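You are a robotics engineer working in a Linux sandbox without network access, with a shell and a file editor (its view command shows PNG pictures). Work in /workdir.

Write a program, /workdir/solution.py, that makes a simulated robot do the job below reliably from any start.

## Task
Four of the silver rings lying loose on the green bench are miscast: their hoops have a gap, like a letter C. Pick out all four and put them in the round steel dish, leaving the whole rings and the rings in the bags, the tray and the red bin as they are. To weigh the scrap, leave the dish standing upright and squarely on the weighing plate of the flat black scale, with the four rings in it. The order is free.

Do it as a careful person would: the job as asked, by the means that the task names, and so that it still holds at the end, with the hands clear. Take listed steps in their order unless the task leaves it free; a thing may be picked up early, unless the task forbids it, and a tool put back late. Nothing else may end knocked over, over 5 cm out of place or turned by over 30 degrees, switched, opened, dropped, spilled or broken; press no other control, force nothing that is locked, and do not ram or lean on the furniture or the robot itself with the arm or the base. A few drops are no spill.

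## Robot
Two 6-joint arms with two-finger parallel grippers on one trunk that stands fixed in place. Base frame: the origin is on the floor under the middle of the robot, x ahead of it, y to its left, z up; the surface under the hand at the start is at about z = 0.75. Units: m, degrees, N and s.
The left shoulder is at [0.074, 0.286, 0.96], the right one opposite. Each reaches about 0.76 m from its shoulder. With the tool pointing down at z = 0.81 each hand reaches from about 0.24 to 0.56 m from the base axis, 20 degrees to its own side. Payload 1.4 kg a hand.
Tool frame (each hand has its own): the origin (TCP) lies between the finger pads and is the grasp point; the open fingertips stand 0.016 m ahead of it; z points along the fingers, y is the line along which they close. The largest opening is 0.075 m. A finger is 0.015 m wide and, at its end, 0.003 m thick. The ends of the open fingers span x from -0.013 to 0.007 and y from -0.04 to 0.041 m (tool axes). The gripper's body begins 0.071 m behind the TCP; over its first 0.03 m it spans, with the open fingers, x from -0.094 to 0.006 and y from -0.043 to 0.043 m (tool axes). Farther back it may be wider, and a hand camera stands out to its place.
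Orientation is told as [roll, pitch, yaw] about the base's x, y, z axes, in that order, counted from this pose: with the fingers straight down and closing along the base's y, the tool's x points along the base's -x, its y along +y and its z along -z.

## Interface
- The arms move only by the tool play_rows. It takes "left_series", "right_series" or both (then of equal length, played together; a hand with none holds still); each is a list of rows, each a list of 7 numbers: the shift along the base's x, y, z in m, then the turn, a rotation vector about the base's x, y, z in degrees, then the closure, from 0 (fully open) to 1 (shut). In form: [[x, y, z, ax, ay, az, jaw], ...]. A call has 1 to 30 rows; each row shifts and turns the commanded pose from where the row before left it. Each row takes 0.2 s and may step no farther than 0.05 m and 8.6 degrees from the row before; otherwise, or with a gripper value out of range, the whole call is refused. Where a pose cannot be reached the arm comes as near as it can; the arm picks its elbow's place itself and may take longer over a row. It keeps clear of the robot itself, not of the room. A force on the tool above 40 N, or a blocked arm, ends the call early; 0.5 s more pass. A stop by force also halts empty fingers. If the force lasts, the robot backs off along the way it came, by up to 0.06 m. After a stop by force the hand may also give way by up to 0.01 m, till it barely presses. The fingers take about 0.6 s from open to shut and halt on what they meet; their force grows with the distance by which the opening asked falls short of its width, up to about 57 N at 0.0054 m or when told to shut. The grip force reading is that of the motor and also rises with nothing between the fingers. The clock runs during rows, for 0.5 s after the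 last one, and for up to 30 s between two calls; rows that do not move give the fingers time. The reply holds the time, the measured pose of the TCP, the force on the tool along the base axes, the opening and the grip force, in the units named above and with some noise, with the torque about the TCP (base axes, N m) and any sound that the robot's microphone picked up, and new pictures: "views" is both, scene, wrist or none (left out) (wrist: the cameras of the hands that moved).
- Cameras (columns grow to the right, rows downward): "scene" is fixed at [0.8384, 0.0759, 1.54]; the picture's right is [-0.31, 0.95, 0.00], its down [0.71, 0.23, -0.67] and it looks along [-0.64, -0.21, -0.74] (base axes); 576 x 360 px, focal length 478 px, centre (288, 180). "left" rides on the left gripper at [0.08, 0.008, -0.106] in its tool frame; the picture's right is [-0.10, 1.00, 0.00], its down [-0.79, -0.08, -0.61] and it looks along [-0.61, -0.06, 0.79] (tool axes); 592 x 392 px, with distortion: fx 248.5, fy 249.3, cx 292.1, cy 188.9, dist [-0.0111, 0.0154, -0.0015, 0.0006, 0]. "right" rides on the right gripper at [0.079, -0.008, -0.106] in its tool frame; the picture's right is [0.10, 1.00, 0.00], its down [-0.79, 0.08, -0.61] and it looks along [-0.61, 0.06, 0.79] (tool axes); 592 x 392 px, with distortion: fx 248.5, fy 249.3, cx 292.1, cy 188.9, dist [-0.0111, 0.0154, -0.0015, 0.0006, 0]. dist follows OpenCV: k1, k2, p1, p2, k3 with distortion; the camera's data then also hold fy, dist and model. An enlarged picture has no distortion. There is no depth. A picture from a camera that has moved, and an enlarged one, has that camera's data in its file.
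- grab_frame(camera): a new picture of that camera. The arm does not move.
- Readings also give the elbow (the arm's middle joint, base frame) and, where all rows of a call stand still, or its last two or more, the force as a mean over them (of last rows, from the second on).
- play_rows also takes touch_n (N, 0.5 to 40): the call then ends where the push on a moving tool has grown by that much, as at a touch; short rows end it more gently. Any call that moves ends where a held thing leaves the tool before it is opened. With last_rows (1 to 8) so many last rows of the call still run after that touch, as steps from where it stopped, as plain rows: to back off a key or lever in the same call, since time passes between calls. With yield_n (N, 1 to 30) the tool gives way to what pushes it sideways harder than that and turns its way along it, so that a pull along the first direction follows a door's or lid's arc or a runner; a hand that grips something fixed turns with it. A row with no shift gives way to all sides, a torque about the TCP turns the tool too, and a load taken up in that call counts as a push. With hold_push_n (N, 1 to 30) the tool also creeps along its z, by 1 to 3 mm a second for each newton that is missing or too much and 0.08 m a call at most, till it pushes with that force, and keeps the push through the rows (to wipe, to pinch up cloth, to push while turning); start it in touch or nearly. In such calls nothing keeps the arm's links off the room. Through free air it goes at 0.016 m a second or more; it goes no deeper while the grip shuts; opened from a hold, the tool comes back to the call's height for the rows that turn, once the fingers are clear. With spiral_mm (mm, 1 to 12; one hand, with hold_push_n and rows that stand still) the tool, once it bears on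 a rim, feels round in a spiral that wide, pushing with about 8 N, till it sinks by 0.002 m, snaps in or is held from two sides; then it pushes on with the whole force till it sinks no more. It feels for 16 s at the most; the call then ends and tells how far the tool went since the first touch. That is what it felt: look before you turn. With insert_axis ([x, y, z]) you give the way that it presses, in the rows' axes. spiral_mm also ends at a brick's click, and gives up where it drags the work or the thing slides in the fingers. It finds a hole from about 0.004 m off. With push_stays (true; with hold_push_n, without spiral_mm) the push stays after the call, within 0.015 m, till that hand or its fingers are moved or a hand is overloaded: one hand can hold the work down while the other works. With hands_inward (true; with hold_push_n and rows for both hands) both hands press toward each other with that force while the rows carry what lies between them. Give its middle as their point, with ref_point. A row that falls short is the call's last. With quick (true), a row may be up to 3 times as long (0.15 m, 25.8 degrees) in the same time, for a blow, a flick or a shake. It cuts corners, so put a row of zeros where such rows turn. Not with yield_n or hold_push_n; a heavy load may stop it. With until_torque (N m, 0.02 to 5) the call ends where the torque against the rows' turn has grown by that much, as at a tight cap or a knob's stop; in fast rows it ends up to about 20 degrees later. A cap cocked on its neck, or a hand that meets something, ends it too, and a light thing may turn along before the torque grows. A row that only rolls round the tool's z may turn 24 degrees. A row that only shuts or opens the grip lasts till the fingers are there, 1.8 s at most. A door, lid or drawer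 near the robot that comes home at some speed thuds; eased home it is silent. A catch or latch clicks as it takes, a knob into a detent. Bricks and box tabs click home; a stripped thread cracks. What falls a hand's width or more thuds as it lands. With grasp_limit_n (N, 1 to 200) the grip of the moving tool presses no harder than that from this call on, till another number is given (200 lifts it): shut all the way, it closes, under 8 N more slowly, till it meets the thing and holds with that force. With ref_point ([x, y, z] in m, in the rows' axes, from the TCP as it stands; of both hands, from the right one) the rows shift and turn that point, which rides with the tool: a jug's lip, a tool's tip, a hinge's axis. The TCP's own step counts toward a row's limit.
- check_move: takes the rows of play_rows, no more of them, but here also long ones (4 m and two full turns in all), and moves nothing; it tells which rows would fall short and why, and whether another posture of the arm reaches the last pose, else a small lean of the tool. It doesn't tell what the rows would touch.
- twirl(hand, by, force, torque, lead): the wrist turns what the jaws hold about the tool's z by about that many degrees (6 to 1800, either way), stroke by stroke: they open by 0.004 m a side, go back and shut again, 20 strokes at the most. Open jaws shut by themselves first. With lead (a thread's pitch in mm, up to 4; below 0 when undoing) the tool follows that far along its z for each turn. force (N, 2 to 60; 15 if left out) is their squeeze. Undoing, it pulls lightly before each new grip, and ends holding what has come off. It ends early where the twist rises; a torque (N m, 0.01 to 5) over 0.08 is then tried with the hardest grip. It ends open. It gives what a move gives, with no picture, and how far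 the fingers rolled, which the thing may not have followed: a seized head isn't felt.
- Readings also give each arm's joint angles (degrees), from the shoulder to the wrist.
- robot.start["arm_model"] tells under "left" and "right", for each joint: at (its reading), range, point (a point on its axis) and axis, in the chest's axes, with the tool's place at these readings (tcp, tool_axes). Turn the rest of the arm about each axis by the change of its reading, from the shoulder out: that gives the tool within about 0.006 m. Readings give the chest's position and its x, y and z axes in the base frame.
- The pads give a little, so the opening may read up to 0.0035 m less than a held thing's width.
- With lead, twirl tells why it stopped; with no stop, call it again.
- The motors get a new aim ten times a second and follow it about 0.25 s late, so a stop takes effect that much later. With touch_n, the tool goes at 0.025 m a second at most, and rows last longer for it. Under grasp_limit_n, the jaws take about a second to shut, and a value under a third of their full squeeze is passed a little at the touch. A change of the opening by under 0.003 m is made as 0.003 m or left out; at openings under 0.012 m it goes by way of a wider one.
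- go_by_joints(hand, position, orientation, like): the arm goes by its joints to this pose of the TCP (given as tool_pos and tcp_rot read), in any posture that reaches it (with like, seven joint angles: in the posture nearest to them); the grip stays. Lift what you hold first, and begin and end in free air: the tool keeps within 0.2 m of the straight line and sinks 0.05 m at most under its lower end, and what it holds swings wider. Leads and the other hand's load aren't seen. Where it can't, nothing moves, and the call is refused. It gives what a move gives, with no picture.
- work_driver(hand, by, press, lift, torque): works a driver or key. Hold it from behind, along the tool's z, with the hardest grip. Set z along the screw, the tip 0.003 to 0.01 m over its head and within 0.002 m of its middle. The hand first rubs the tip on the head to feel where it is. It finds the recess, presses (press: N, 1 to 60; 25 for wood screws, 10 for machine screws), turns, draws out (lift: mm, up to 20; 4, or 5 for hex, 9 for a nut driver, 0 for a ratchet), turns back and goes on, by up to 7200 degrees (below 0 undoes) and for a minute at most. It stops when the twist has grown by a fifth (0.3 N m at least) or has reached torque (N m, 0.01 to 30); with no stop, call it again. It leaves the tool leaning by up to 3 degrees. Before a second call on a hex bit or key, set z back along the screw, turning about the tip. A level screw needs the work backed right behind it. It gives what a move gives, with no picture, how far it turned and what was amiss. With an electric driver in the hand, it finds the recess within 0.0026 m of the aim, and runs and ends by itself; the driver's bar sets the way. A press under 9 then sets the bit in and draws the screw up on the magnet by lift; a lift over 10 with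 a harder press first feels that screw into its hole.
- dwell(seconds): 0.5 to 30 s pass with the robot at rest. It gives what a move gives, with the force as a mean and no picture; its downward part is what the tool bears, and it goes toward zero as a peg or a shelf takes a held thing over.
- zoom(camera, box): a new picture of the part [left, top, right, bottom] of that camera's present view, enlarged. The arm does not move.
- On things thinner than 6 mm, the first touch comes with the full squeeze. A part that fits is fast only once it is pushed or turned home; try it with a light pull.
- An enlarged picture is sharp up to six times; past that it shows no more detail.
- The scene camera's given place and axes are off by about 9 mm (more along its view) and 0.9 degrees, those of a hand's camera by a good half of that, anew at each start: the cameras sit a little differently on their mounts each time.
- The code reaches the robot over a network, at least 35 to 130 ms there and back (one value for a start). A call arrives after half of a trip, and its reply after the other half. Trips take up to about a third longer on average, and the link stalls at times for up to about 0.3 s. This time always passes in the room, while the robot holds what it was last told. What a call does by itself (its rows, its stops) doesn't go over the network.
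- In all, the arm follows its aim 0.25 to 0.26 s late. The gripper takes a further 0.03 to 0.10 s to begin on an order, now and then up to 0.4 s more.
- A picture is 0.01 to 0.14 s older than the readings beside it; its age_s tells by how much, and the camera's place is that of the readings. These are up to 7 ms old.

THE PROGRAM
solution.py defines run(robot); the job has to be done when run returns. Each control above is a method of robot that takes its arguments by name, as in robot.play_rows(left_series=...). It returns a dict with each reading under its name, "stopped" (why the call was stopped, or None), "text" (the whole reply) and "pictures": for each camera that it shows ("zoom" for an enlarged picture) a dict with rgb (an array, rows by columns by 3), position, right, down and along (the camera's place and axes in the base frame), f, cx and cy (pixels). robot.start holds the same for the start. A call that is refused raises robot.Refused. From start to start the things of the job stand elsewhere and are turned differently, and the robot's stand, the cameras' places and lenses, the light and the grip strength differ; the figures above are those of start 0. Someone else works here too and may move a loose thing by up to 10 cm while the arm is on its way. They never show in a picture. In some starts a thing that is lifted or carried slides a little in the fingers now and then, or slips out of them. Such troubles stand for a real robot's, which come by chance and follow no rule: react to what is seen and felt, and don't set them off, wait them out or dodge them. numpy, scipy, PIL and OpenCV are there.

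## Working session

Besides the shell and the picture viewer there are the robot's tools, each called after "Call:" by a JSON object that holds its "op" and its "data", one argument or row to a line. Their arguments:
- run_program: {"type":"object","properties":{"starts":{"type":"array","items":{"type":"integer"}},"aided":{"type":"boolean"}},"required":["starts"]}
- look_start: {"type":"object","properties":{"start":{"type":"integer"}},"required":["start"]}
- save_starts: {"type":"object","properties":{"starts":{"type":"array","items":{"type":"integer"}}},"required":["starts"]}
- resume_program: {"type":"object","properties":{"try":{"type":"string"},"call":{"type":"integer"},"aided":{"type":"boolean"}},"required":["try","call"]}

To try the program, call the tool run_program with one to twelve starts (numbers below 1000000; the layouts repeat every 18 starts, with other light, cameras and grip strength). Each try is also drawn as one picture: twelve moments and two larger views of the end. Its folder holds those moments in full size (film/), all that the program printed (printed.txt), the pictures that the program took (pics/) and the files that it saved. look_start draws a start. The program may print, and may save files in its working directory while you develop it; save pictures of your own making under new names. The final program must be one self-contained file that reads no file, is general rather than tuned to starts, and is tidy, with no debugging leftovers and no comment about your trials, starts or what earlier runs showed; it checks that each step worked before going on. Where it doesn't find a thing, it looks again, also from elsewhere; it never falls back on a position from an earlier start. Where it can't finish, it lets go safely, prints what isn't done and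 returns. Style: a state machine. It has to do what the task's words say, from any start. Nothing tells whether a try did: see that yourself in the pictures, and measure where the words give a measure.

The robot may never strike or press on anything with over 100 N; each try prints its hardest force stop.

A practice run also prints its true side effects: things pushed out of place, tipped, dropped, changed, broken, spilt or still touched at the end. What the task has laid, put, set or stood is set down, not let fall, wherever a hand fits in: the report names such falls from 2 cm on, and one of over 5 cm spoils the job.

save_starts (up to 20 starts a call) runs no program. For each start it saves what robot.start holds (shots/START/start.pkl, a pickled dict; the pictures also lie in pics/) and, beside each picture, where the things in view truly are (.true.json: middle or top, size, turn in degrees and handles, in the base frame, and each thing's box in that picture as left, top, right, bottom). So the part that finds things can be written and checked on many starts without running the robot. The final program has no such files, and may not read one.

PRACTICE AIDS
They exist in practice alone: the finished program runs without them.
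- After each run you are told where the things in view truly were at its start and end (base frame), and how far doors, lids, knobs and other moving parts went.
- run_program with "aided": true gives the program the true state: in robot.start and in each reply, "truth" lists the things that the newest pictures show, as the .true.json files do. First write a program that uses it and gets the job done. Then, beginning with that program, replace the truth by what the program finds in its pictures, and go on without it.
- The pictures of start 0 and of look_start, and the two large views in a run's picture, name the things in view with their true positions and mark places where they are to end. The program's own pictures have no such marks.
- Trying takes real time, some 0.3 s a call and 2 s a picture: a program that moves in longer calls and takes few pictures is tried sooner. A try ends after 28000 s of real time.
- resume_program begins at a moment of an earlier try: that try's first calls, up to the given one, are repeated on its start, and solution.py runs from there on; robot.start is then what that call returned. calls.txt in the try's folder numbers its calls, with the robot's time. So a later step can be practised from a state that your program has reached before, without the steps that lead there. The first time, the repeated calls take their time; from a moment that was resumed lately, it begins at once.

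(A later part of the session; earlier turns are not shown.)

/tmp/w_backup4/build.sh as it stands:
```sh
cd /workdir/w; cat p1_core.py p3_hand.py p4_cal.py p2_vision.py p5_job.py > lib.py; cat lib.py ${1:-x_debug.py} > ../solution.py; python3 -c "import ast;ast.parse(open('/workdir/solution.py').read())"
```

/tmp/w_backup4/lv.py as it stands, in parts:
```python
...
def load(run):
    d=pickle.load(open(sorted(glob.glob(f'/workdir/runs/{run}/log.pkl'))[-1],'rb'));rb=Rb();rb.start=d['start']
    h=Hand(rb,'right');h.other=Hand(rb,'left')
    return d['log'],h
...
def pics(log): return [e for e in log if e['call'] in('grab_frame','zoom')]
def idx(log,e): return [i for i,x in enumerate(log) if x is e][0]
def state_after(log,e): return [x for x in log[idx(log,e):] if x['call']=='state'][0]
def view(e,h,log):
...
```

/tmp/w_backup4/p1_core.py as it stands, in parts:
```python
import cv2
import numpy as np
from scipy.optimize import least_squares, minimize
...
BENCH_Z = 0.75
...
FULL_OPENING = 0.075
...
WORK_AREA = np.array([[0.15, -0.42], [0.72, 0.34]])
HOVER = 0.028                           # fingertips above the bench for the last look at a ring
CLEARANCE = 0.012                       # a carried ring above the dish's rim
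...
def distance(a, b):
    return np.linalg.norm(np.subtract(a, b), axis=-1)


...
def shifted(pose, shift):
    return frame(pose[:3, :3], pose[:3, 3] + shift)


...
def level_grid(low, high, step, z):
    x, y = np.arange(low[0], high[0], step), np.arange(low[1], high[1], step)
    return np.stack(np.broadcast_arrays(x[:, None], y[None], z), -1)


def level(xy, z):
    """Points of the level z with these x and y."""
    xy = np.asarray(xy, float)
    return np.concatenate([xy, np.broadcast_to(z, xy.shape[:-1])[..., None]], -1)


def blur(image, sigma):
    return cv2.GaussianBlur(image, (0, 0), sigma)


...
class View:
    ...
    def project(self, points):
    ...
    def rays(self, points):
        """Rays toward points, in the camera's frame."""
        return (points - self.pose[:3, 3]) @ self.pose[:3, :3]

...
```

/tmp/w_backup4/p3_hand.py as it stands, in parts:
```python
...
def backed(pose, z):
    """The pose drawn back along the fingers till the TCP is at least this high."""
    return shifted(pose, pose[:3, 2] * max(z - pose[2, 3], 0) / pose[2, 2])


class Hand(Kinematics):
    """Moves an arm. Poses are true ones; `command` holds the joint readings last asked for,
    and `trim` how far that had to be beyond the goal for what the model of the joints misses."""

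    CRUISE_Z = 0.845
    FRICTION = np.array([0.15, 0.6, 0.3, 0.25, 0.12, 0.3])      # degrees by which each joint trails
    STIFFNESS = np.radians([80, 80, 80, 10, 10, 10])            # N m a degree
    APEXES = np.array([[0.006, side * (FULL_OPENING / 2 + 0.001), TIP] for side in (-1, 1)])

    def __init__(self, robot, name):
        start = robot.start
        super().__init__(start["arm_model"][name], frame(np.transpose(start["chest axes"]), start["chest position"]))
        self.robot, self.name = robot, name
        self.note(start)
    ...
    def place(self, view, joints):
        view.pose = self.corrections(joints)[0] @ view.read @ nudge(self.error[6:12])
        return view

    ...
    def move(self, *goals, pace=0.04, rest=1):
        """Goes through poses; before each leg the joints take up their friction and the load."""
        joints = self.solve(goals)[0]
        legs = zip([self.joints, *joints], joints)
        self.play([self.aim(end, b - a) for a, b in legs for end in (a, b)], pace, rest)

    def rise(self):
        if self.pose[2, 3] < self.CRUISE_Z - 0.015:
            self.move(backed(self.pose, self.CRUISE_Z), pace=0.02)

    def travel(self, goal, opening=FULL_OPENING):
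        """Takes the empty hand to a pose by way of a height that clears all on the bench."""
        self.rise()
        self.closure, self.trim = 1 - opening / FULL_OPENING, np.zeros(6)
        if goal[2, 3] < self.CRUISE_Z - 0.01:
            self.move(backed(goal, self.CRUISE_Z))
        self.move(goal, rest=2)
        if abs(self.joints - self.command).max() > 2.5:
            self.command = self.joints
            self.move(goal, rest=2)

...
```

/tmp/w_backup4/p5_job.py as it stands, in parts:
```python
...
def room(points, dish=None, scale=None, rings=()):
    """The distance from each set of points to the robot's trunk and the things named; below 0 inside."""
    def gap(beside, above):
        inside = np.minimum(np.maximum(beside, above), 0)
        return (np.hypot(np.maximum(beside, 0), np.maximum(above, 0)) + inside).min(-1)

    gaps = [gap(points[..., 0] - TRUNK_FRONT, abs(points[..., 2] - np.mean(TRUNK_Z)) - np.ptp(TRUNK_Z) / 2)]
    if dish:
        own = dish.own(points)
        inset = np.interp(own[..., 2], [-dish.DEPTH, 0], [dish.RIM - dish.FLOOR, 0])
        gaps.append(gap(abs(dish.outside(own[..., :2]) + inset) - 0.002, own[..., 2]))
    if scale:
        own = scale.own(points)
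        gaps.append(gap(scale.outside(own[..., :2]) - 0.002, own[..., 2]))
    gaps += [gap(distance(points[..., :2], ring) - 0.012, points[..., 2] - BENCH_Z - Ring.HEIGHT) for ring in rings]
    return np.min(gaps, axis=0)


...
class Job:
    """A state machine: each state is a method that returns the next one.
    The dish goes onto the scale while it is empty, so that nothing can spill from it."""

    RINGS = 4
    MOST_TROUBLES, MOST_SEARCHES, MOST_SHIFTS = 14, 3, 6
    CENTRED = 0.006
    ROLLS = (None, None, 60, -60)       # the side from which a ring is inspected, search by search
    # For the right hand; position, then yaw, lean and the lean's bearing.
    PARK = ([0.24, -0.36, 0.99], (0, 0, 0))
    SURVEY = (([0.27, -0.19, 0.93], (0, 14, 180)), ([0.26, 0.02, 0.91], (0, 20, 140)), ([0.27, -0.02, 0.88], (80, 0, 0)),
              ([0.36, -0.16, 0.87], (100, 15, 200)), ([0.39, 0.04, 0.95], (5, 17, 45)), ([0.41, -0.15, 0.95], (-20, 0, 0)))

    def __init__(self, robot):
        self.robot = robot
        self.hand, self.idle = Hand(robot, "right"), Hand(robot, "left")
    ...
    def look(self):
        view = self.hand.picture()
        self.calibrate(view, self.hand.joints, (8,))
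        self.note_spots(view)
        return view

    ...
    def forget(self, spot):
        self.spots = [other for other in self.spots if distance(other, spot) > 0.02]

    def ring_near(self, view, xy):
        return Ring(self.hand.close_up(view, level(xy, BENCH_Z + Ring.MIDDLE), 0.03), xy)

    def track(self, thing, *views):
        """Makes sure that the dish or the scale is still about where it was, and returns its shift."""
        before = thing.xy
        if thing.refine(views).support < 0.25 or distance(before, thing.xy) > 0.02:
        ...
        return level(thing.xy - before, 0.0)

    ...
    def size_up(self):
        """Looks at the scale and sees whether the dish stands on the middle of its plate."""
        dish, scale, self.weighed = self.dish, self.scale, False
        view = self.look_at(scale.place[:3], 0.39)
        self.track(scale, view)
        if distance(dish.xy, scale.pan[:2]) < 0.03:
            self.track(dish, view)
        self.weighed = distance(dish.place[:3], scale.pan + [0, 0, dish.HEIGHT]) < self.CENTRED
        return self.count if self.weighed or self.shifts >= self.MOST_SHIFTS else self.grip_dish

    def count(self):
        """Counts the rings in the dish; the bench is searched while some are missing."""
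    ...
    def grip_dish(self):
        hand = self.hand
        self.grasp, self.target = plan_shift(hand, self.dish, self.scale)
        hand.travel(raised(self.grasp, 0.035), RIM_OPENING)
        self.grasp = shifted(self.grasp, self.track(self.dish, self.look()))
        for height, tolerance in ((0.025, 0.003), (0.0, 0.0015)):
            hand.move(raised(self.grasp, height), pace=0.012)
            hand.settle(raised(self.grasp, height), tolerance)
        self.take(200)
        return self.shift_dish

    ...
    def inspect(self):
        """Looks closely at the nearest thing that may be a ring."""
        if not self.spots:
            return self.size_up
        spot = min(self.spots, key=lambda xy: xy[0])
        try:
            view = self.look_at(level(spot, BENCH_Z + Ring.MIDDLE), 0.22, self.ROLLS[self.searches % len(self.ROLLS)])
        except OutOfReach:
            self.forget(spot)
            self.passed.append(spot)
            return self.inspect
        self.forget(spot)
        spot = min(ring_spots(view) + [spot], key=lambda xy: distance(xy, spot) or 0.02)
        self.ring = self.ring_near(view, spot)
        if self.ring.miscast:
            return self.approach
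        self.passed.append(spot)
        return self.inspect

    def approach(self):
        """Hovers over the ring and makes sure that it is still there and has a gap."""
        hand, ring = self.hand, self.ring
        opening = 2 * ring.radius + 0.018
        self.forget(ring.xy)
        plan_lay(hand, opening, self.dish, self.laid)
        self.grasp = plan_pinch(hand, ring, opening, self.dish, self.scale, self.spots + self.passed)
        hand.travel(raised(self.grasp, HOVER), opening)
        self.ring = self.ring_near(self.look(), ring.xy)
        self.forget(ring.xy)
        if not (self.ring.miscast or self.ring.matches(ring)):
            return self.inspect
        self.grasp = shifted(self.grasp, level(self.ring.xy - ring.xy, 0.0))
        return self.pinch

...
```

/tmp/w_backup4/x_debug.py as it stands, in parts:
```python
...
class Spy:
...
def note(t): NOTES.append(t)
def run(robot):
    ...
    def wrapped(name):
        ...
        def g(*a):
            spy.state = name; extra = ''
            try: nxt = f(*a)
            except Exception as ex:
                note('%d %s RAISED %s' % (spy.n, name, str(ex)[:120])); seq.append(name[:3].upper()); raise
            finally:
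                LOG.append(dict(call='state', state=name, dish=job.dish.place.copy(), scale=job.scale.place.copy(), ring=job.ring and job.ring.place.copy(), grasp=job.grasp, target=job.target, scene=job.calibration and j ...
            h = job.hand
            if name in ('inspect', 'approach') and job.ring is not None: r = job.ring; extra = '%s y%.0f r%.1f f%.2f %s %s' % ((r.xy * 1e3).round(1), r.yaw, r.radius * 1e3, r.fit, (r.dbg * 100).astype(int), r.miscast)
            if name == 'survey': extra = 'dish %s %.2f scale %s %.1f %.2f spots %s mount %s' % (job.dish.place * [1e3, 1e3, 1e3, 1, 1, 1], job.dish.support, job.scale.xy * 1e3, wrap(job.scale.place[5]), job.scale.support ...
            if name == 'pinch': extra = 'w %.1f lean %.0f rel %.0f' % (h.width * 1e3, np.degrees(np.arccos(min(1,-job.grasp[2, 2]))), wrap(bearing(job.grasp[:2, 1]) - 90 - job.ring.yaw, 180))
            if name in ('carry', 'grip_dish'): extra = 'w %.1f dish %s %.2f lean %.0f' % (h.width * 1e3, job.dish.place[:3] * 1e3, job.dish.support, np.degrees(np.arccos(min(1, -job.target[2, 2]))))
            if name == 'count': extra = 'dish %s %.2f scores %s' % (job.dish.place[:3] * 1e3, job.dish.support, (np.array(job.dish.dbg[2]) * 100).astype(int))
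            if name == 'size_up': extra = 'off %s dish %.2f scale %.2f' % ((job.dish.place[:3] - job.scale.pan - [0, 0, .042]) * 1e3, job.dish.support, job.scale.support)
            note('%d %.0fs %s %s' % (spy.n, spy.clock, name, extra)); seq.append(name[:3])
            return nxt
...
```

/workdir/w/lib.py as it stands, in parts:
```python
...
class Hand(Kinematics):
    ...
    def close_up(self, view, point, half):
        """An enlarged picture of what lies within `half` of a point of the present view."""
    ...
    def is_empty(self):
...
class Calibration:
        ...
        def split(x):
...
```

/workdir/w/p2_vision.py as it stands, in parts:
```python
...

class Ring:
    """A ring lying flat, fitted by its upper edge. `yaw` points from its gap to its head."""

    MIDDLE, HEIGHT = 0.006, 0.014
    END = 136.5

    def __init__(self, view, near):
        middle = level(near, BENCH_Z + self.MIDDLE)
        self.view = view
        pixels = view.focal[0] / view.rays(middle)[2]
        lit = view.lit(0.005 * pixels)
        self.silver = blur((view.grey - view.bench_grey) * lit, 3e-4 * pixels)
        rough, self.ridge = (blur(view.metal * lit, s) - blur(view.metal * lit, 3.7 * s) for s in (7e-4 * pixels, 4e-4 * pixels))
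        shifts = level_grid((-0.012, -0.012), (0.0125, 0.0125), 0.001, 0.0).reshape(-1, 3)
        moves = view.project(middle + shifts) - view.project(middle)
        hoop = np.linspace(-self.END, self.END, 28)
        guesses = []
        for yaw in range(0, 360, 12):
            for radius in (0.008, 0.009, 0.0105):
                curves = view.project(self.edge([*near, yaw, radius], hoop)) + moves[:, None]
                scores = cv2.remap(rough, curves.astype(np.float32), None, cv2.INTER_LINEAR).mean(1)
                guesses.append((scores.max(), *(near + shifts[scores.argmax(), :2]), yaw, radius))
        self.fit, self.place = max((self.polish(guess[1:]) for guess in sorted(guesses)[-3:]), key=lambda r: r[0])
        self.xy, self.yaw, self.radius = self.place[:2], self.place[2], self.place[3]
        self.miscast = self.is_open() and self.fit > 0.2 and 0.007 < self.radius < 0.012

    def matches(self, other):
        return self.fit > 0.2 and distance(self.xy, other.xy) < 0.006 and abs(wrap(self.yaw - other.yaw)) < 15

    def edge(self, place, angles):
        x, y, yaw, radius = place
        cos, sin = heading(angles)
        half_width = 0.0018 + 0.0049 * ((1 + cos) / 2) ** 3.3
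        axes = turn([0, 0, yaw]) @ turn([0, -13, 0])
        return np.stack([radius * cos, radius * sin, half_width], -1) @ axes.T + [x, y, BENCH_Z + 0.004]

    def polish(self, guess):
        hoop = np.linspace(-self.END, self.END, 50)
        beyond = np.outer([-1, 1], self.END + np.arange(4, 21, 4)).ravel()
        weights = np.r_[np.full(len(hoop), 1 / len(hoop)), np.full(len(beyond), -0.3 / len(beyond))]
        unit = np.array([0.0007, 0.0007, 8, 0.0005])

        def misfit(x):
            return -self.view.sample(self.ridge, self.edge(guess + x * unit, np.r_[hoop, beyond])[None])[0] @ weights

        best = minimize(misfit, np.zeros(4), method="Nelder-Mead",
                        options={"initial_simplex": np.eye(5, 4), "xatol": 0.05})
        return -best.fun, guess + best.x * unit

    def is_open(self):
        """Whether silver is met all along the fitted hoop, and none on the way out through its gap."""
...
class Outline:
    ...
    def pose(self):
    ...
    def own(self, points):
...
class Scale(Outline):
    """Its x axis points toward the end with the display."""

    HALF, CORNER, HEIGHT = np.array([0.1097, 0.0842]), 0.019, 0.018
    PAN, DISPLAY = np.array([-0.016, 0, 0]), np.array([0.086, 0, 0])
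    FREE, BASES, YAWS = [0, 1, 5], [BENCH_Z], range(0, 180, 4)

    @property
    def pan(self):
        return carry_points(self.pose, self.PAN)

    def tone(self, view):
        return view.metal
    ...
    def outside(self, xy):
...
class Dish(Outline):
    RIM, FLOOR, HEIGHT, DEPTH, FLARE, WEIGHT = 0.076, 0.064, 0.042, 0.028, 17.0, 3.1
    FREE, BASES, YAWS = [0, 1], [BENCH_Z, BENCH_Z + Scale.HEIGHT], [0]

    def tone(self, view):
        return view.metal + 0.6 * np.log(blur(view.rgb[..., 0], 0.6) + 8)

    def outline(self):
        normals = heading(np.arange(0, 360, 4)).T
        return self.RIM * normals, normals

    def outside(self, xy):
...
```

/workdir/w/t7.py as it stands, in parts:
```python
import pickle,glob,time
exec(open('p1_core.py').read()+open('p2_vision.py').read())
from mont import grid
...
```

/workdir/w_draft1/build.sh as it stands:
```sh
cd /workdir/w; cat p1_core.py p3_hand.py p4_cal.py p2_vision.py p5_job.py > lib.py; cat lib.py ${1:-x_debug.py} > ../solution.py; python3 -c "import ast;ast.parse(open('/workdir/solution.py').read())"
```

```bash
cd /workdir/w; python3 - <<'EOF'
def sub(f,a,b,n=1):
    s=open(f).read();assert s.count(a)==n,(f,a,s.count(a));open(f,'w').write(s.replace(a,b))
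# scale heights
sub('p2_vision.py','''0.019, 0.018
    PAN, DISPLAY = np.array([-0.016, 0, 0]), np.array([0.086, 0, 0])''','''0.019, 0.015
    PAN, DISPLAY = np.array([-0.018, 0, 0.003]), np.array([0.086, 0, 0])''')
sub('p2_vision.py','[BENCH_Z, BENCH_Z + Scale.HEIGHT], [0]','[BENCH_Z, BENCH_Z + Scale.HEIGHT + Scale.PAN[2]], [0]')
sub('p5_job.py','gaps.append(gap(scale.outside(own[..., :2]) - 0.002, own[..., 2]))','gaps.append(gap(scale.outside(own[..., :2]) - 0.002, own[..., 2] - scale.PAN[2]))')
# cruise height by lean
sub('p3_hand.py','''class Hand(Kinematics):''','''def cruising(pose):
    """The pose drawn back till the open fingers clear all on the bench, however they are rolled."""
    return backed(pose, CRUISE_Z + FULL_OPENING / 2 * np.hypot(*pose[:2, 2]))


class Hand(Kinematics):''')
sub('p3_hand.py','''    CRUISE_Z = 0.845
''','')
sub('p1_core.py','''HOVER = 0.028 ''','''CRUISE_Z = 0.845
HOVER = 0.028 ''')
sub('p3_hand.py','''        if self.pose[2, 3] < self.CRUISE_Z - 0.015:
            self.move(backed(self.pose, self.CRUISE_Z), pace=0.02)''','''        if cruising(self.pose)[2, 3] > self.pose[2, 3] + 0.008:
            self.move(cruising(self.pose), pace=0.02)''')
sub('p3_hand.py','''        if goal[2, 3] < self.CRUISE_Z - 0.01:
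            self.move(backed(goal, self.CRUISE_Z))''','''        if cruising(goal)[2, 3] > goal[2, 3] + 0.008:
            self.move(cruising(goal))''')
# target follows the correction
sub('p5_job.py','''        self.grasp = shifted(self.grasp, self.track(self.dish, self.look()))
''','''        correction = self.track(self.dish, self.look())
        self.grasp, self.target = shifted(self.grasp, correction), shifted(self.target, correction)
''')
sub('p5_job.py','''    CENTRED = 0.006
''','''    CENTRED, STILL_CENTRED = 0.0045, 0.007      # for the empty dish, and with rings in it
''')
sub('p5_job.py','''        self.weighed = distance(dish.place[:3], scale.pan + [0, 0, dish.HEIGHT]) < self.CENTRED
''','''        tolerance = self.STILL_CENTRED if self.laid or self.shifts > 2 else self.CENTRED
        self.weighed = distance(dish.place[:3], scale.pan + [0, 0, dish.HEIGHT]) < tolerance
''')
EOF
python3 lv.py 013_start101 moves 22 36; python3 lv.py 010_start101 moves 105 135 | grep -v inspect | cut -c1-170
```

```text
22 grip_dish 23 pos [ 383.  -210.   845.5] low 824.8 q-c [ 0.1  0.6 -0.5  0.3 -0.1 -0.2] F [ 2.4  1.4 -0.9] w 30.2 g 0 
23 grip_dish 5 pos [ 388.4 -208.3  823.2] low 802.6 q-c [ 0.1 -0.5 -0.2  0.  -0.1  0.2] F [-2.1  1.2  0.3] w 30.2 g 0 
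25 grip_dish 5 pos [ 395.8 -208.6  812.5] low 792.0 q-c [ 0.1 -0.3  0.2  0.5  0.   0.2] F [-3.  -1.2  0.7] w 30.2 g 0 
26 grip_dish 7 pos [ 403.7 -206.3  788.1] low 767.6 q-c [ 0.1 -0.3 -0.1  0.6 -0.1 -0.1] F [0.6 0.1 1.3] w 30.2 g 0 
27 grip_dish 3 pos [ 406.5 -206.1  789.1] low 772.5 q-c [ 0.  -0.2 -0.3  0.4  0.  -0.1] F [-2.8 -1.6  2.2] w 2.6 g 56 
28 shift_dish 21 pos [ 405.5 -206.   826.6] low 810.1 q-c [ 0.1  1.8  0.8  2.3 -0.5  0.4] F [-0.6 -0.4 -5.7] w 2.4 g 56 
29 shift_dish 30 pos [413.4  58.5 828.3] low 811.7 q-c [-1.8 -0.8  3.7  0.9 -0.8  0.5] F [-6.  -6.2 -2.7] w 2.4 g 56 
30 shift_dish 7 pos [406.9  74.  829.2] low 812.7 q-c [-0.2  0.6  1.   2.2 -0.8  0.4] F [-2.8 -4.2 -2.4] w 2.4 g 56 
31 set_down 12 pos [408.2  74.8 811.9] low 795.3 q-c [-0.2  0.4 -0.1  3.  -0.7  0.1] F [-1.5 -1.4 -0.5] w 2.4 g 56 
32 set_down 12 pos [407.   75.  809.5] low 792.9 q-c [ 0.  -0.6 -0.7 -0.1  0.1  0.2] F [-2.8 -3.4  1.2] w 2.4 g 56 
33 set_down 3 pos [407.1  75.  809.3] low 790.9 q-c [-0.1 -0.6 -0.7 -0.1 -0.1  0.2] F [-0.2 -2.1  0.2] w 14.4 g 0 
34 set_down 6 pos [401.1  66.7 843.6] low 825.3 q-c [-0.1  0.9 -0.4 -0.5 -0.1 -0.1] F [ 3.3  4.8 -0.1] w 14.4 g 0 
35 size_up 12 pos [ 416.3   46.1 1018.5] low 989.7 q-c [ 0.3  1.   0.1 -0.3  0.1  0.6] F [3.2 3.2 0.6] w 74.9 g 0 
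105 grip_dish 5 pos [ 389.9 -209.9  824.7] low 804.2 q-c [-0.1 -0.8 -0.3  0.6 -0.3 -0.1] F [-0.1  0.3  1.4] w 30.0 g 0 
107 grip_dish 5 pos [ 392.1 -212.7  813.1] low 792.7 q-c [-0.  -0.6  0.   0.9 -0.2  0.4] F [-4.3 -1.1  0.7] w 30.0 g 0 
108 grip_dish 3 pos [ 396.8 -209.4  815.4] low 794.7 q-c [-0.2 -0.2  0.2  0.8 -0.3  0.1] F [-2.2 -1.3  0.5] w 30.0 g 0 
109 grip_dish 7 pos [ 402.9 -209.2  788.9] low 768.3 q-c [-0.1 -0.7  0.1  0.5 -0.2 -0.1] F [-1.2  0.3  1.8] w 30.0 g 0 
110 grip_dish 3 pos [ 405.7 -208.2  790. ] low 773.5 q-c [-0.1 -0.7  0.1 -0.4 -0.1 -0.3] F [-1.7 -0.6  3.9] w 2.4 g 56 
111 shift_dish 24 pos [ 404.2 -207.8  825.5] low 809.0 q-c [-0.1  1.4  1.4  2.3 -0.9  0.3] F [-0.3 -0.3 -5.7] w 2.4 g 56 
113 shift_dish 30 pos [410.7  61.6 828.6] low 812.1 q-c [-1.3 -0.9  3.3  1.6 -1.   0.6] F [-3.3 -5.7 -1.6] w 2.4 g 56 
114 shift_dish 6 pos [409.5  72.1 831.9] low 815.4 q-c [-0.4 -0.1  1.3  2.4 -0.6  0.4] F [-3.5 -6.3 -1.9] w 2.2 g 56 
115 shift_dish 3 pos [408.1  72.5 831.2] low 814.7 q-c [-0.3 -0.5  0.9  1.9 -0.4  0.1] F [ 0.8 -0.6 -0.6] w 2.2 g 56 
116 shift_dish 3 pos [408.2  71.  828.8] low 812.3 q-c [-0.1 -0.7  0.6  1.6 -0.3  0.5] F [-2.8 -3.9  0.6] w 2.2 g 56 
117 shift_dish 2 pos [407.2  71.4 828.1] low 811.6 q-c [-0.2 -1.   0.9  1.2 -0.1  0.2] F [-2.3 -2.7  0.3] w 2.2 g 55 
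118 shift_dish 2 pos [407.4  70.9 827.2] low 810.7 q-c [-0.1 -1.   0.9  0.9 -0.1  0.6] F [-2.7 -4.1  2.8] w 2.2 g 56 
119 shift_dish 2 pos [407.1  71.  826.8] low 810.3 q-c [-0.2 -1.   0.5  0.9  0.1  0.2] F [-3.9 -5.4  0.7] w 2.2 g 56 
121 set_down 10 pos [408.6  68.7 820.9] low 804.3 q-c [-0.3 -2.3 -0.3  3.1  0.4  0.5] F [-0.3 -1.2  6.1] w 2.2 g 56 
122 set_down 17 pos [407.3  69.5 819.5] low 803.0 q-c [-0.3 -3.3 -1.3  0.7  1.1  0.1] F [-2.4 -3.8  9.2] w 2.2 g 56 
123 set_down 3 pos [405.   69.2 807.9] low 789.7 q-c [-0.3 -2.4 -0.2 -0.9  0.5 -0.2] F [-1.3 -2.   4.2] w 14.2 g 1 
124 set_down 6 pos [391.9  53.  828.8] low 810.9 q-c [-0.2  0.8 -0.4 -0.2  0.3 -0.1] F [ 2.8  3.6 -0.9] w 14.2 g 0 
125 count 5 pos [381.5  40.9 826.8] low 809.3 q-c [-0.2  1.   0.3  0.1  0.1 -0. ] F [-0.4  0.8 -1.9] w 14.2 g 0 
126 count 10 pos [402.8  75.4 980.8] low 951.9 q-c [-0.1  0.7 -0.1  0.2 -0.3  0.3] F [3.8 4.5 1.8] w 74.6 g 0 
129 survey 30 pos [ 271.4 -190.5  931.6] low 914.7 q-c [ 0.4  0.5 -0.8 -0.1  0.4 -1.6] F [1.1 0.6 1.5] w 74.6 g 0 
130 survey 4 pos [ 269.7 -191.   931. ] low 914.1 q-c [-0.   0.4 -0.3 -0.   0.1 -0.3] F [3.  1.2 1.6] w 74.6 g 0 
132 survey 12 pos [260.9  18.1 909.3] low 884.1 q-c [-0.3 -0.8  0.6  0.1  0.4 -0.2] F [-2.8 -3.3 -0.3] w 74.6 g 0 
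134 survey 22 pos [269.3 -21.1 880.1] low 863.8 q-c [-0.3  0.4  0.   0.2 -0.4  0.4] F [1.7 2.7 0.3] w 74.6 g 0 
```

```bash
cd /workdir/w; cat > t37.py <<'EOF'
from lv import *
import glob,os
for run in sorted(glob.glob('/workdir/runs/%s/log.pkl'%(sys.argv[1]))):
    run=run.split('/')[3];log,h=load(run);out=[];cur=[]
    for e in log:
        if e['call']=='play_rows':
            k=e.get('hand','right');r=e['reply']
            ser=e['kw'].get(k+'_series')
            if ser and ser[-1][6]==1: cur.append((e['n'],r[k+'_width']*1e3,r[k+'_grip_force'],r['text']))
            elif cur:
                w=np.array([c[1] for c in cur]);g=np.array([c[2] for c in cur])
                out.append('%d:%.1f%s'%(cur[0][0],w[0],(' !! %s %s'%(w,g) if np.ptp(w)>0.6 else '')));cur=[]
    print(run,' '.join(out))
EOF
python3 t37.py '01*'; python3 t37.py '009*'; grep -il "thud\|sound\|heard" ../runs/*/calls.txt | head
```

```text
010_start100 32:22.7 52:19.2 72:17.0 90:19.2 108:2.5
010_start101 29:22.1 48:17.8 66:19.2 88:19.2 110:2.4 334:3.4
010_start102 29:17.1 47:19.2 68:19.2 92:22.0 112:2.4
010_start103 31:22.1 50:19.3 72:17.1 93:19.1 115:4.7
010_start104 29:19.1 48:17.2 66:22.1 87:19.1 106:4.0
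010_start105 29:17.1 52:19.1 72:22.0 92:19.1 112:4.6
010_start106 33:19.2 56:21.8 75:17.0 98:19.2 119:5.2
010_start107 32:19.1 51:22.2 72:17.2 97:19.1 122:2.3
010_start108 34:19.0 54:17.1 77:19.0 96:22.1 120:2.8
010_start109 29:17.3 55:19.2 75:22.0 96:19.2 118:5.1
013_start101 27:2.6 51:22.1 72:17.5 91:19.2 116:19.2
013_start113 27:4.2 !! [4.2 3.9 3.6 3.6 3.6] [57.6 57.7 58.1 57.9 57.3] 59:19.3 80:22.1 102:19.3
013_start115 28:5.3 55:17.1 81:22.4 103:19.0 124:19.3 142:2.5
013_start118 28:3.5 !! [3.5 3.4 2.4 2.4 2.4 2.4 2.4] [57.3 56.6 56.9 56.9 56.7 57.3 56.9] 53:19.2 72:22.2 93:17.1 114:19.1
013_start126 28:2.6 43:2.6 67:19.0 92:17.1 113:19.2 135:22.1
013_start127 51:3.0 80:17.0 100:19.0 124:22.1 144:19.0
009_start21 30:17.9 50:19.6 74:0.0 111:19.0 240:22.4 262:2.4
009_start27 31:19.4 49:22.1 69:17.2 87:19.1 111:4.6
009_start31 28:22.1 49:19.6 72:17.1 100:19.0 122:5.0 147:4.5
009_start33 29:17.0 47:19.0 67:22.5 86:19.0 104:4.0
009_start34 28:19.1 46:22.1 63:16.9 86:19.1 108:5.0
009_start41 30:17.2 51:19.1 71:22.2
```

```bash
cd /workdir/w; python3 - <<'EOF'
def sub(f,a,b,n=1):
    s=open(f).read();assert s.count(a)==n,(f,a,s.count(a));open(f,'w').write(s.replace(a,b))
s=open('p2_vision.py').read()
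old=s[s.index('class Ring:'):s.index('    def edge(self, place, angles):')]
new='''class Ring:
    """A ring lying flat, fitted by its upper edge. `yaw` points from its gap to its head.
    Given an earlier fit of it, only its place is sought."""

    MIDDLE, HEIGHT = 0.006, 0.014
    END = 136.5

    def __init__(self, view, near, earlier=None):
        middle = level(near, BENCH_Z + self.MIDDLE)
        self.view = view
        pixels = view.focal[0] / view.rays(middle)[2]
        lit = view.lit(0.005 * pixels)
        self.silver = blur((view.grey - view.bench_grey) * lit, 3e-4 * pixels)
        rough, self.ridge = (blur(view.metal * lit, s) - blur(view.metal * lit, 3.7 * s) for s in (7e-4 * pixels, 4e-4 * pixels))
        shifts = level_grid((-0.012, -0.012), (0.0125, 0.0125), 0.001, 0.0).reshape(-1, 3)
        moves = view.project(middle + shifts) - view.project(middle)
        hoop = np.linspace(-self.END, self.END, 28)
        guesses = []
        for shape in [earlier.place[2:]] if earlier else product(range(0, 360, 12), (0.008, 0.009, 0.0105)):
            curves = view.project(self.edge([*near, *shape], hoop)) + moves[:, None]
            scores = cv2.remap(rough, curves.astype(np.float32), None, cv2.INTER_LINEAR).mean(1)
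            guesses.append((scores.max(), *(near + shifts[scores.argmax(), :2]), *shape))
        unit = np.array([0.0007, 0.0007, 0, 0] if earlier else [0.0007, 0.0007, 8, 0.0005])
        self.fit, self.place = max((self.polish(guess[1:], unit) for guess in sorted(guesses)[-3:]), key=lambda r: r[0])
        self.xy, self.yaw, self.radius = self.place[:2], self.place[2], self.place[3]
        self.found = self.fit > 0.2 and 0.007 < self.radius < 0.012

'''
s=s.replace(old,new);open('p2_vision.py','w').write(s)
sub('p2_vision.py','def polish(self, guess):','def polish(self, guess, unit):')
sub('p2_vision.py','''        unit = np.array([0.0007, 0.0007, 8, 0.0005])

''','''
''')
sub('p1_core.py','import cv2\n','from itertools import product\n\nimport cv2\n')
EOF
sh build.sh; cat > t38.py <<'EOF'
from lv import *
import glob,os,types
R=[]
for run in sorted(glob.glob('/workdir/runs/01[03]*/log.pkl')):
    run=run.split('/')[3];log,h=load(run);o=[]
    for e in pics(log):
        if e['call']=='zoom' and e['state']=='approach':
            prev=[x for x in log[:idx(log,e)] if x['call']=='state'][-1];s=state_after(log,e)
            v=view(e,h,log);r=Ring(v,prev['ring'][:2],types.SimpleNamespace(place=prev['ring']))
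            far=Ring(v,prev['ring'][:2]+[0.0,0.024],types.SimpleNamespace(place=prev['ring']))
            o.append('%.2f/%.1f/%.2f'%(r.fit,distance(r.xy,s['ring'][:2])*1e3,far.fit))
    print(run,' '.join(o))
EOF
python3 t38.py
```

```text
010_start100 0.39/0.0/0.07 0.49/0.1/0.10 0.41/0.0/0.09 0.47/0.0/0.07
010_start101 0.41/0.1/0.09 0.35/0.0/0.05 0.50/0.1/0.11 0.44/0.0/0.09
010_start102 0.42/0.0/0.11 0.48/0.1/0.07 0.43/0.0/0.06 0.42/0.0/0.06
010_start103 0.41/0.1/0.08 0.44/0.1/0.07 0.47/0.0/0.06 0.48/0.0/0.08
010_start104 0.45/0.1/0.10 0.51/0.0/0.07 0.45/0.0/0.07 0.49/0.0/0.05
010_start105 0.38/0.1/0.09 0.41/0.0/0.06 0.47/0.1/0.09 0.47/0.0/0.07
010_start106 0.47/0.0/0.07 0.43/0.0/0.06 0.49/0.0/0.09 0.39/0.0/0.01
010_start107 0.45/0.0/0.08 0.47/0.1/0.10 0.45/0.0/0.06 0.41/0.0/0.07
010_start108 0.42/0.0/0.06 0.44/0.0/0.07 0.45/0.1/0.07 0.41/0.0/0.09
010_start109 0.45/0.1/0.13 0.36/0.0/0.07 0.42/0.0/0.05 0.44/0.0/0.08
013_start101 0.41/0.0/0.10 0.37/0.0/0.07 0.49/0.1/0.09 0.44/0.0/0.09
013_start113 0.32/0.3/0.11 0.45/0.1/0.05 0.37/0.0/0.08 0.45/0.0/0.06 0.34/0.7/0.07
013_start115 0.44/0.0/0.08 0.35/0.0/0.04 0.41/0.0/0.07 0.40/0.0/0.07
013_start118 0.48/0.0/0.09 0.38/0.0/0.08 0.43/0.0/0.07 0.49/0.1/0.07
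013_start126 0.42/0.0/0.03 0.43/0.0/0.08 0.44/0.1/0.09 0.37/0.0/0.07
013_start127 0.47/0.0/0.13 0.39/0.0/0.09 0.44/0.0/0.06 0.50/0.0/0.09
```

```bash
cd /workdir/w; python3 - <<'EOF'
def sub(f,a,b,n=1):
    s=open(f).read();assert s.count(a)==n,(f,a,s.count(a));open(f,'w').write(s.replace(a,b))
sub('p5_job.py','''    def ring_near(self, view, xy):
        return Ring(self.hand.close_up(view, level(xy, BENCH_Z + Ring.MIDDLE), 0.03), xy)
''','''    def ring_near(self, view, xy, earlier=None):
        return Ring(self.hand.close_up(view, level(xy, BENCH_Z + Ring.MIDDLE), 0.03), xy, earlier)
''')
sub('p5_job.py','''        if self.ring.miscast:
''','''        if self.ring.found and self.ring.is_open():
''')
sub('p5_job.py','''        """Hovers over the ring and makes sure that it is still there and has a gap."""''','''        """Hovers over the ring and makes sure that it is still there."""''')
sub('p5_job.py','''        self.ring = self.ring_near(self.look(), ring.xy)
        self.forget(ring.xy)
        if not (self.ring.miscast or self.ring.matches(ring)):
''','''        self.ring = self.ring_near(self.look(), ring.xy, ring)
        self.forget(ring.xy)
        if not self.ring.found:
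''')
sub('x_debug.py','''r = job.ring; extra =''','''r = job.ring; op = r.is_open(); extra =''')
sub('x_debug.py','r.miscast)','op)')
EOF
cat > x_fault.py <<'EOF'


FAULTS = {'carry': 3}
_plain = Spy.__getattr__
def _faulty(s, name):
    call = _plain(s, name)
    if name != 'play_rows': return call
    def play(**kw):
        key = s.job.hand.name + '_series' if s.job else None
        rows = kw.get(key)
        if rows and FAULTS.get(s.state, 0) > 0 and len(rows) >= 10 and s.n > getattr(s, 'last', -99) + 8 and not s.job.hand.is_empty():
            rng = np.random.default_rng(int(s.clock * 1000) + int(abs(s.start['left_tool_pos'][0]) * 1e5))
            if rng.random() < (0.35 if len(s.job.way) == 1 else 0.9):
                k = int(rng.integers(len(rows) // 4, len(rows) - 3)); rows = [list(r) for r in rows]
                for r in rows[k:k + SPAN]: r[6] = 1 - (s.job.hand.width + WIDE) / FULL_OPENING
                FAULTS[s.state] -= 1; s.last = s.n; kw = dict(kw, **{key: rows})
                note('   FAULT at call %d row %d of %d' % (s.n + 1, k, len(rows)))
        return call(**kw)
    return play
SPAN, WIDE = 2, 0.008
Spy.__getattr__ = _faulty
EOF
cat x_debug.py x_fault.py > /tmp/tail_fault.py; sh build.sh
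```

```text
(no output)
```

Call:
{"op": "run_program", "data": {
  "starts": [131,133,149,151]
}}

```text
start 131: the program ran to its end; ended at 565 s after 245 calls; force stops 0; side effects: none; picture: runs/014_start131/film.png
truly, at the start (base frame, m): miscast open ring middle [0.422, -0.219, 0.754], turned -60.0 degrees; steel weighing dish middle [0.513, -0.057, 0.771], turned 84.0 degrees; miscast open ring middle [0.274, -0.052, 0.754], turned -51.0 degrees; miscast open ring middle [0.298, 0.045, 0.754], turned 72.0 degrees; miscast open ring middle [0.176, 0.114, 0.754], turned -21.0 degrees; bench scale pan top [0.462, 0.13, 0.768], turned 90.0 degrees; slim ring middle [0.39, -0.249, 0.752], turned 90.0 degrees; bench scale middle [0.48, 0.13, 0.759], turned 90.0 degrees; bench scale tare button middle [0.566, 0.185, 0.769], slid to -0.0 (shut 0.0, open 0.002); faceted band ring middle [0.564, 0.261, 0.759], turned -20.0 degrees; faceted band ring middle [0.548, 0.309, 0.757], turned -83.0 degrees; faceted band ring middle [0.557, 0.302, 0.756], turned -31.0 degrees; faceted band ring middle [0.571, 0.297, 0.767], turned -58.0 degrees; faceted band ring middle [0.573, 0.291, 0.763], turned 12.0 degrees; faceted band ring middle [0.582, 0.28, 0.759], turned -42.0 degrees; faceted band ring middle [0.573, 0.305, 0.767], turned 132.0 degrees
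truly, at the end (base frame, m): miscast open ring middle [0.466, 0.155, 0.786], turned 36.0 degrees; steel weighing dish middle [0.463, 0.13, 0.789], turned 106.0 degrees; miscast open ring middle [0.438, 0.136, 0.786], turned -12.0 degrees; miscast open ring middle [0.466, 0.1, 0.786], turned 106.0 degrees; bench scale pan top [0.462, 0.13, 0.768], turned 90.0 degrees; inspection lamp plug middle [0.237, 0.57, 0.812], turned 90.0 degrees; slim ring middle [0.39, -0.249, 0.752], turned 90.0 degrees; inspection lamp cord middle [0.35, 0.546, 0.754]; ring sizing stick middle [0.49, 0.53, 0.851], turned 90.0 degrees; faceted band ring middle [0.548, 0.309, 0.757], turned -83.0 degrees; faceted band ring middle [0.551, 0.371, 0.753], turned 24.0 degrees; faceted band ring middle [0.558, 0.358, 0.761], turned 4.0 degrees; faceted band ring middle [0.557, 0.34, 0.759], turned -65.0 degrees; faceted band ring middle [0.554, 0.34, 0.753], turned -109.0 degrees; lower lamp arm middle [0.265, 0.753, 0.973], turned to -0.0 degrees (shut -25.0, open 15.0); slim ring middle [0.556, -0.411, 0.752], turned 112.0 degrees
truly, parts that move: bench scale tare button slides from 0 (shut) to 2 (open) mm: -0 at the start, -0 to -0 on the way, -0 at the end; lower lamp arm turns from -25 (shut) to 15 (open) degrees: -0 at the start, -0 to -0 on the way, -0 at the end; upper lamp arm turns from -35 (shut) to 25 (open) degrees: -0 at the start, -0 to -0 on the way, -0 at the end
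Not done: only 3 of the 4 miscast rings are seen in the dish.
map sur siz gri shi set siz cou ins R R ins R ins ins ins ins siz cou sur siz cou ins ins ins ins ins ins ins siz cou sur siz cou ins ins ins ins ins ins siz cou sur siz cou ins ins ins ins ins ins ins siz cou fin | 245 calls 565 s

start 133: the program ran to its end; ended at 391 s after 164 calls; force stops 0; side effects: none; picture: runs/014_start133/film.png
truly, at the start (base frame, m): miscast open ring middle [0.446, -0.124, 0.754], turned 126.0 degrees; steel weighing dish middle [0.558, -0.014, 0.771], turned -177.0 degrees; miscast open ring middle [0.45, -0.058, 0.754], turned 144.0 degrees; miscast open ring middle [0.44, 0.067, 0.754], turned -121.0 degrees; miscast open ring middle [0.235, 0.074, 0.754], turned 57.0 degrees; bench scale pan top [0.512, 0.18, 0.768], turned 90.0 degrees; domed ring middle [0.288, -0.674, 0.758], turned 90.0 degrees; small signet ring middle [0.382, -0.673, 0.757], turned 90.0 degrees; domed ring middle [0.247, -0.698, 0.758], turned -133.0 degrees; faceted band ring middle [0.435, -0.698, 0.757], turned -133.0 degrees; ribbed ring middle [0.291, -0.756, 0.758], turned 4.0 degrees; faceted band ring middle [0.476, -0.675, 0.757], turned 90.0 degrees; slim ring middle [0.44, -0.199, 0.752], turned 90.0 degrees; sorting tray middle [0.36, -0.76, 0.767], turned -180.0 degrees; bench scale middle [0.53, 0.18, 0.759], turned 90.0 degrees; small signet ring middle [0.608, -0.403, 0.753], turned 109.0 degrees
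truly, at the end (base frame, m): miscast open ring middle [0.491, 0.195, 0.786], turned 13.0 degrees; steel weighing dish middle [0.514, 0.177, 0.789], turned -150.0 degrees; miscast open ring middle [0.548, 0.165, 0.786], turned -43.0 degrees; miscast open ring middle [0.536, 0.204, 0.786], turned 125.0 degrees; miscast open ring middle [0.502, 0.16, 0.786], turned 43.0 degrees; bench scale pan top [0.512, 0.18, 0.768], turned 90.0 degrees; slim ring middle [0.44, -0.199, 0.752], turned 90.0 degrees; inspection lamp cord middle [0.4, 0.596, 0.754]; domed ring middle [0.288, -0.674, 0.758], turned 90.0 degrees; small signet ring middle [0.382, -0.673, 0.757], turned 90.0 degrees; bench scale middle [0.53, 0.18, 0.759], turned 90.0 degrees; domed ring middle [0.247, -0.698, 0.758], turned -133.0 degrees; ring sizing stick middle [0.54, 0.58, 0.851], turned 90.0 degrees; faceted band ring middle [0.598, 0.359, 0.757], turned -83.0 degrees; slim ring middle [0.606, -0.361, 0.752], turned 112.0 degrees; small signet ring middle [0.608, -0.403, 0.753], turned 109.0 degrees
truly, parts that move: bench scale tare button slides from 0 (shut) to 2 (open) mm: -0 at the start, -0 to -0 on the way, -0 at the end
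grip_dish: the dish is not where it was
map sur siz GRI rec sur siz gri shi set siz cou R ins R R R siz cou fin | 164 calls 391 s

start 149: the program ran to its end; ended at 363 s after 169 calls; force stops 0; side effects: none; picture: runs/014_start149/film.png
truly, at the start (base frame, m): miscast open ring middle [0.422, -0.219, 0.754], turned -60.0 degrees; steel weighing dish middle [0.513, -0.057, 0.771], turned 84.0 degrees; miscast open ring middle [0.274, -0.052, 0.754], turned -51.0 degrees; miscast open ring middle [0.298, 0.045, 0.754], turned 72.0 degrees; miscast open ring middle [0.176, 0.114, 0.754], turned -21.0 degrees; bench scale pan top [0.462, 0.13, 0.768], turned 90.0 degrees; bench scale middle [0.48, 0.13, 0.759], turned 90.0 degrees; bench scale tare button middle [0.566, 0.185, 0.769], slid to -0.0 (shut 0.0, open 0.002); domed ring middle [0.238, -0.724, 0.758], turned 90.0 degrees; small signet ring middle [0.332, -0.724, 0.757], turned 90.0 degrees; slim ring middle [0.39, -0.249, 0.752], turned 90.0 degrees; faceted band ring middle [0.564, 0.261, 0.759], turned -20.0 degrees; domed ring middle [0.197, -0.748, 0.758], turned -133.0 degrees; faceted band ring middle [0.549, 0.309, 0.757], turned -83.0 degrees; small signet ring middle [0.558, -0.453, 0.753], turned 109.0 degrees; faceted band ring middle [0.582, 0.28, 0.759], turned -42.0 degrees
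truly, at the end (base frame, m): miscast open ring middle [0.486, 0.143, 0.786], turned 45.0 degrees; steel weighing dish middle [0.46, 0.131, 0.789], turned 112.0 degrees; miscast open ring middle [0.448, 0.152, 0.786], turned -41.0 degrees; miscast open ring middle [0.474, 0.106, 0.786], turned 107.0 degrees; miscast open ring middle [0.436, 0.12, 0.786], turned -10.0 degrees; bench scale pan top [0.462, 0.13, 0.768], turned 90.0 degrees; inspection lamp plug middle [0.237, 0.57, 0.812], turned 90.0 degrees; slim ring middle [0.39, -0.249, 0.752], turned 90.0 degrees; inspection lamp cord middle [0.35, 0.545, 0.754]; ring sizing stick middle [0.49, 0.53, 0.851], turned 90.0 degrees; faceted band ring middle [0.549, 0.309, 0.757], turned -83.0 degrees; faceted band ring middle [0.558, 0.357, 0.761], turned 4.0 degrees; faceted band ring middle [0.557, 0.34, 0.759], turned -65.0 degrees; lower lamp arm middle [0.265, 0.753, 0.973], turned to -0.0 degrees (shut -25.0, open 15.0); slim ring middle [0.556, -0.411, 0.752], turned 112.0 degrees; faceted band ring middle [0.555, 0.34, 0.753], turned -109.0 degrees
truly, parts that move: bench scale tare button slides from 0 (shut) to 2 (open) mm: -0 at the start, -0 to -0 on the way, -0 at the end; lower lamp arm turns from -25 (shut) to 15 (open) degrees: -0 at the start, -0 to -0 on the way, -0 at the end; upper lamp arm turns from -35 (shut) to 25 (open) degrees: -0 at the start, -0 to -0 on the way, -0 at the end
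map sur siz gri shi set siz gri shi set siz gri shi set siz cou R R R ins R siz cou fin | 169 calls 363 s

start 151: the program ran to its end; ended at 342 s after 148 calls; force stops 0; side effects: none; picture: runs/014_start151/film.png
truly, at the start (base frame, m): miscast open ring middle [0.446, -0.124, 0.754], turned 126.0 degrees; steel weighing dish middle [0.558, -0.014, 0.771], turned -177.0 degrees; miscast open ring middle [0.45, -0.058, 0.754], turned 144.0 degrees; miscast open ring middle [0.44, 0.067, 0.754], turned -121.0 degrees; miscast open ring middle [0.235, 0.074, 0.754], turned 57.0 degrees; bench scale pan top [0.512, 0.18, 0.768], turned 90.0 degrees; slim ring middle [0.44, -0.199, 0.752], turned 90.0 degrees; bench scale middle [0.53, 0.18, 0.759], turned 90.0 degrees; bench scale tare button middle [0.616, 0.235, 0.769], slid to -0.0 (shut 0.0, open 0.002); faceted band ring middle [0.614, 0.311, 0.759], turned -20.0 degrees; faceted band ring middle [0.598, 0.359, 0.757], turned -83.0 degrees; faceted band ring middle [0.607, 0.352, 0.756], turned -31.0 degrees; faceted band ring middle [0.621, 0.347, 0.767], turned -58.0 degrees; faceted band ring middle [0.623, 0.342, 0.763], turned 12.0 degrees; faceted band ring middle [0.623, 0.355, 0.767], turned 132.0 degrees; faceted band ring middle [0.632, 0.33, 0.759], turned -42.0 degrees
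truly, at the end (base frame, m): miscast open ring middle [0.539, 0.169, 0.786], turned 143.0 degrees; steel weighing dish middle [0.515, 0.18, 0.789], turned -147.0 degrees; miscast open ring middle [0.53, 0.208, 0.786], turned -46.0 degrees; miscast open ring middle [0.518, 0.163, 0.786], turned -158.0 degrees; miscast open ring middle [0.49, 0.202, 0.786], turned 17.0 degrees; bench scale pan top [0.512, 0.18, 0.768], turned 90.0 degrees; inspection lamp plug middle [0.287, 0.62, 0.812], turned 90.0 degrees; slim ring middle [0.44, -0.199, 0.752], turned 90.0 degrees; inspection lamp cord middle [0.4, 0.596, 0.754]; domed ring middle [0.288, -0.674, 0.758], turned 90.0 degrees; small signet ring middle [0.382, -0.673, 0.757], turned 90.0 degrees; bench scale middle [0.53, 0.18, 0.759], turned 90.0 degrees; domed ring middle [0.247, -0.698, 0.758], turned -133.0 degrees; ring sizing stick middle [0.54, 0.58, 0.851], turned 90.0 degrees; slim ring middle [0.606, -0.361, 0.752], turned 112.0 degrees; faceted band ring middle [0.598, 0.359, 0.757], turned -83.0 degrees
truly, parts that move: bench scale tare button slides from 0 (shut) to 2 (open) mm: -0 at the start, -0 to -0 on the way, -0 at the end
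map sur siz gri shi set siz cou R R ins R R siz cou fin | 148 calls 342 s
```

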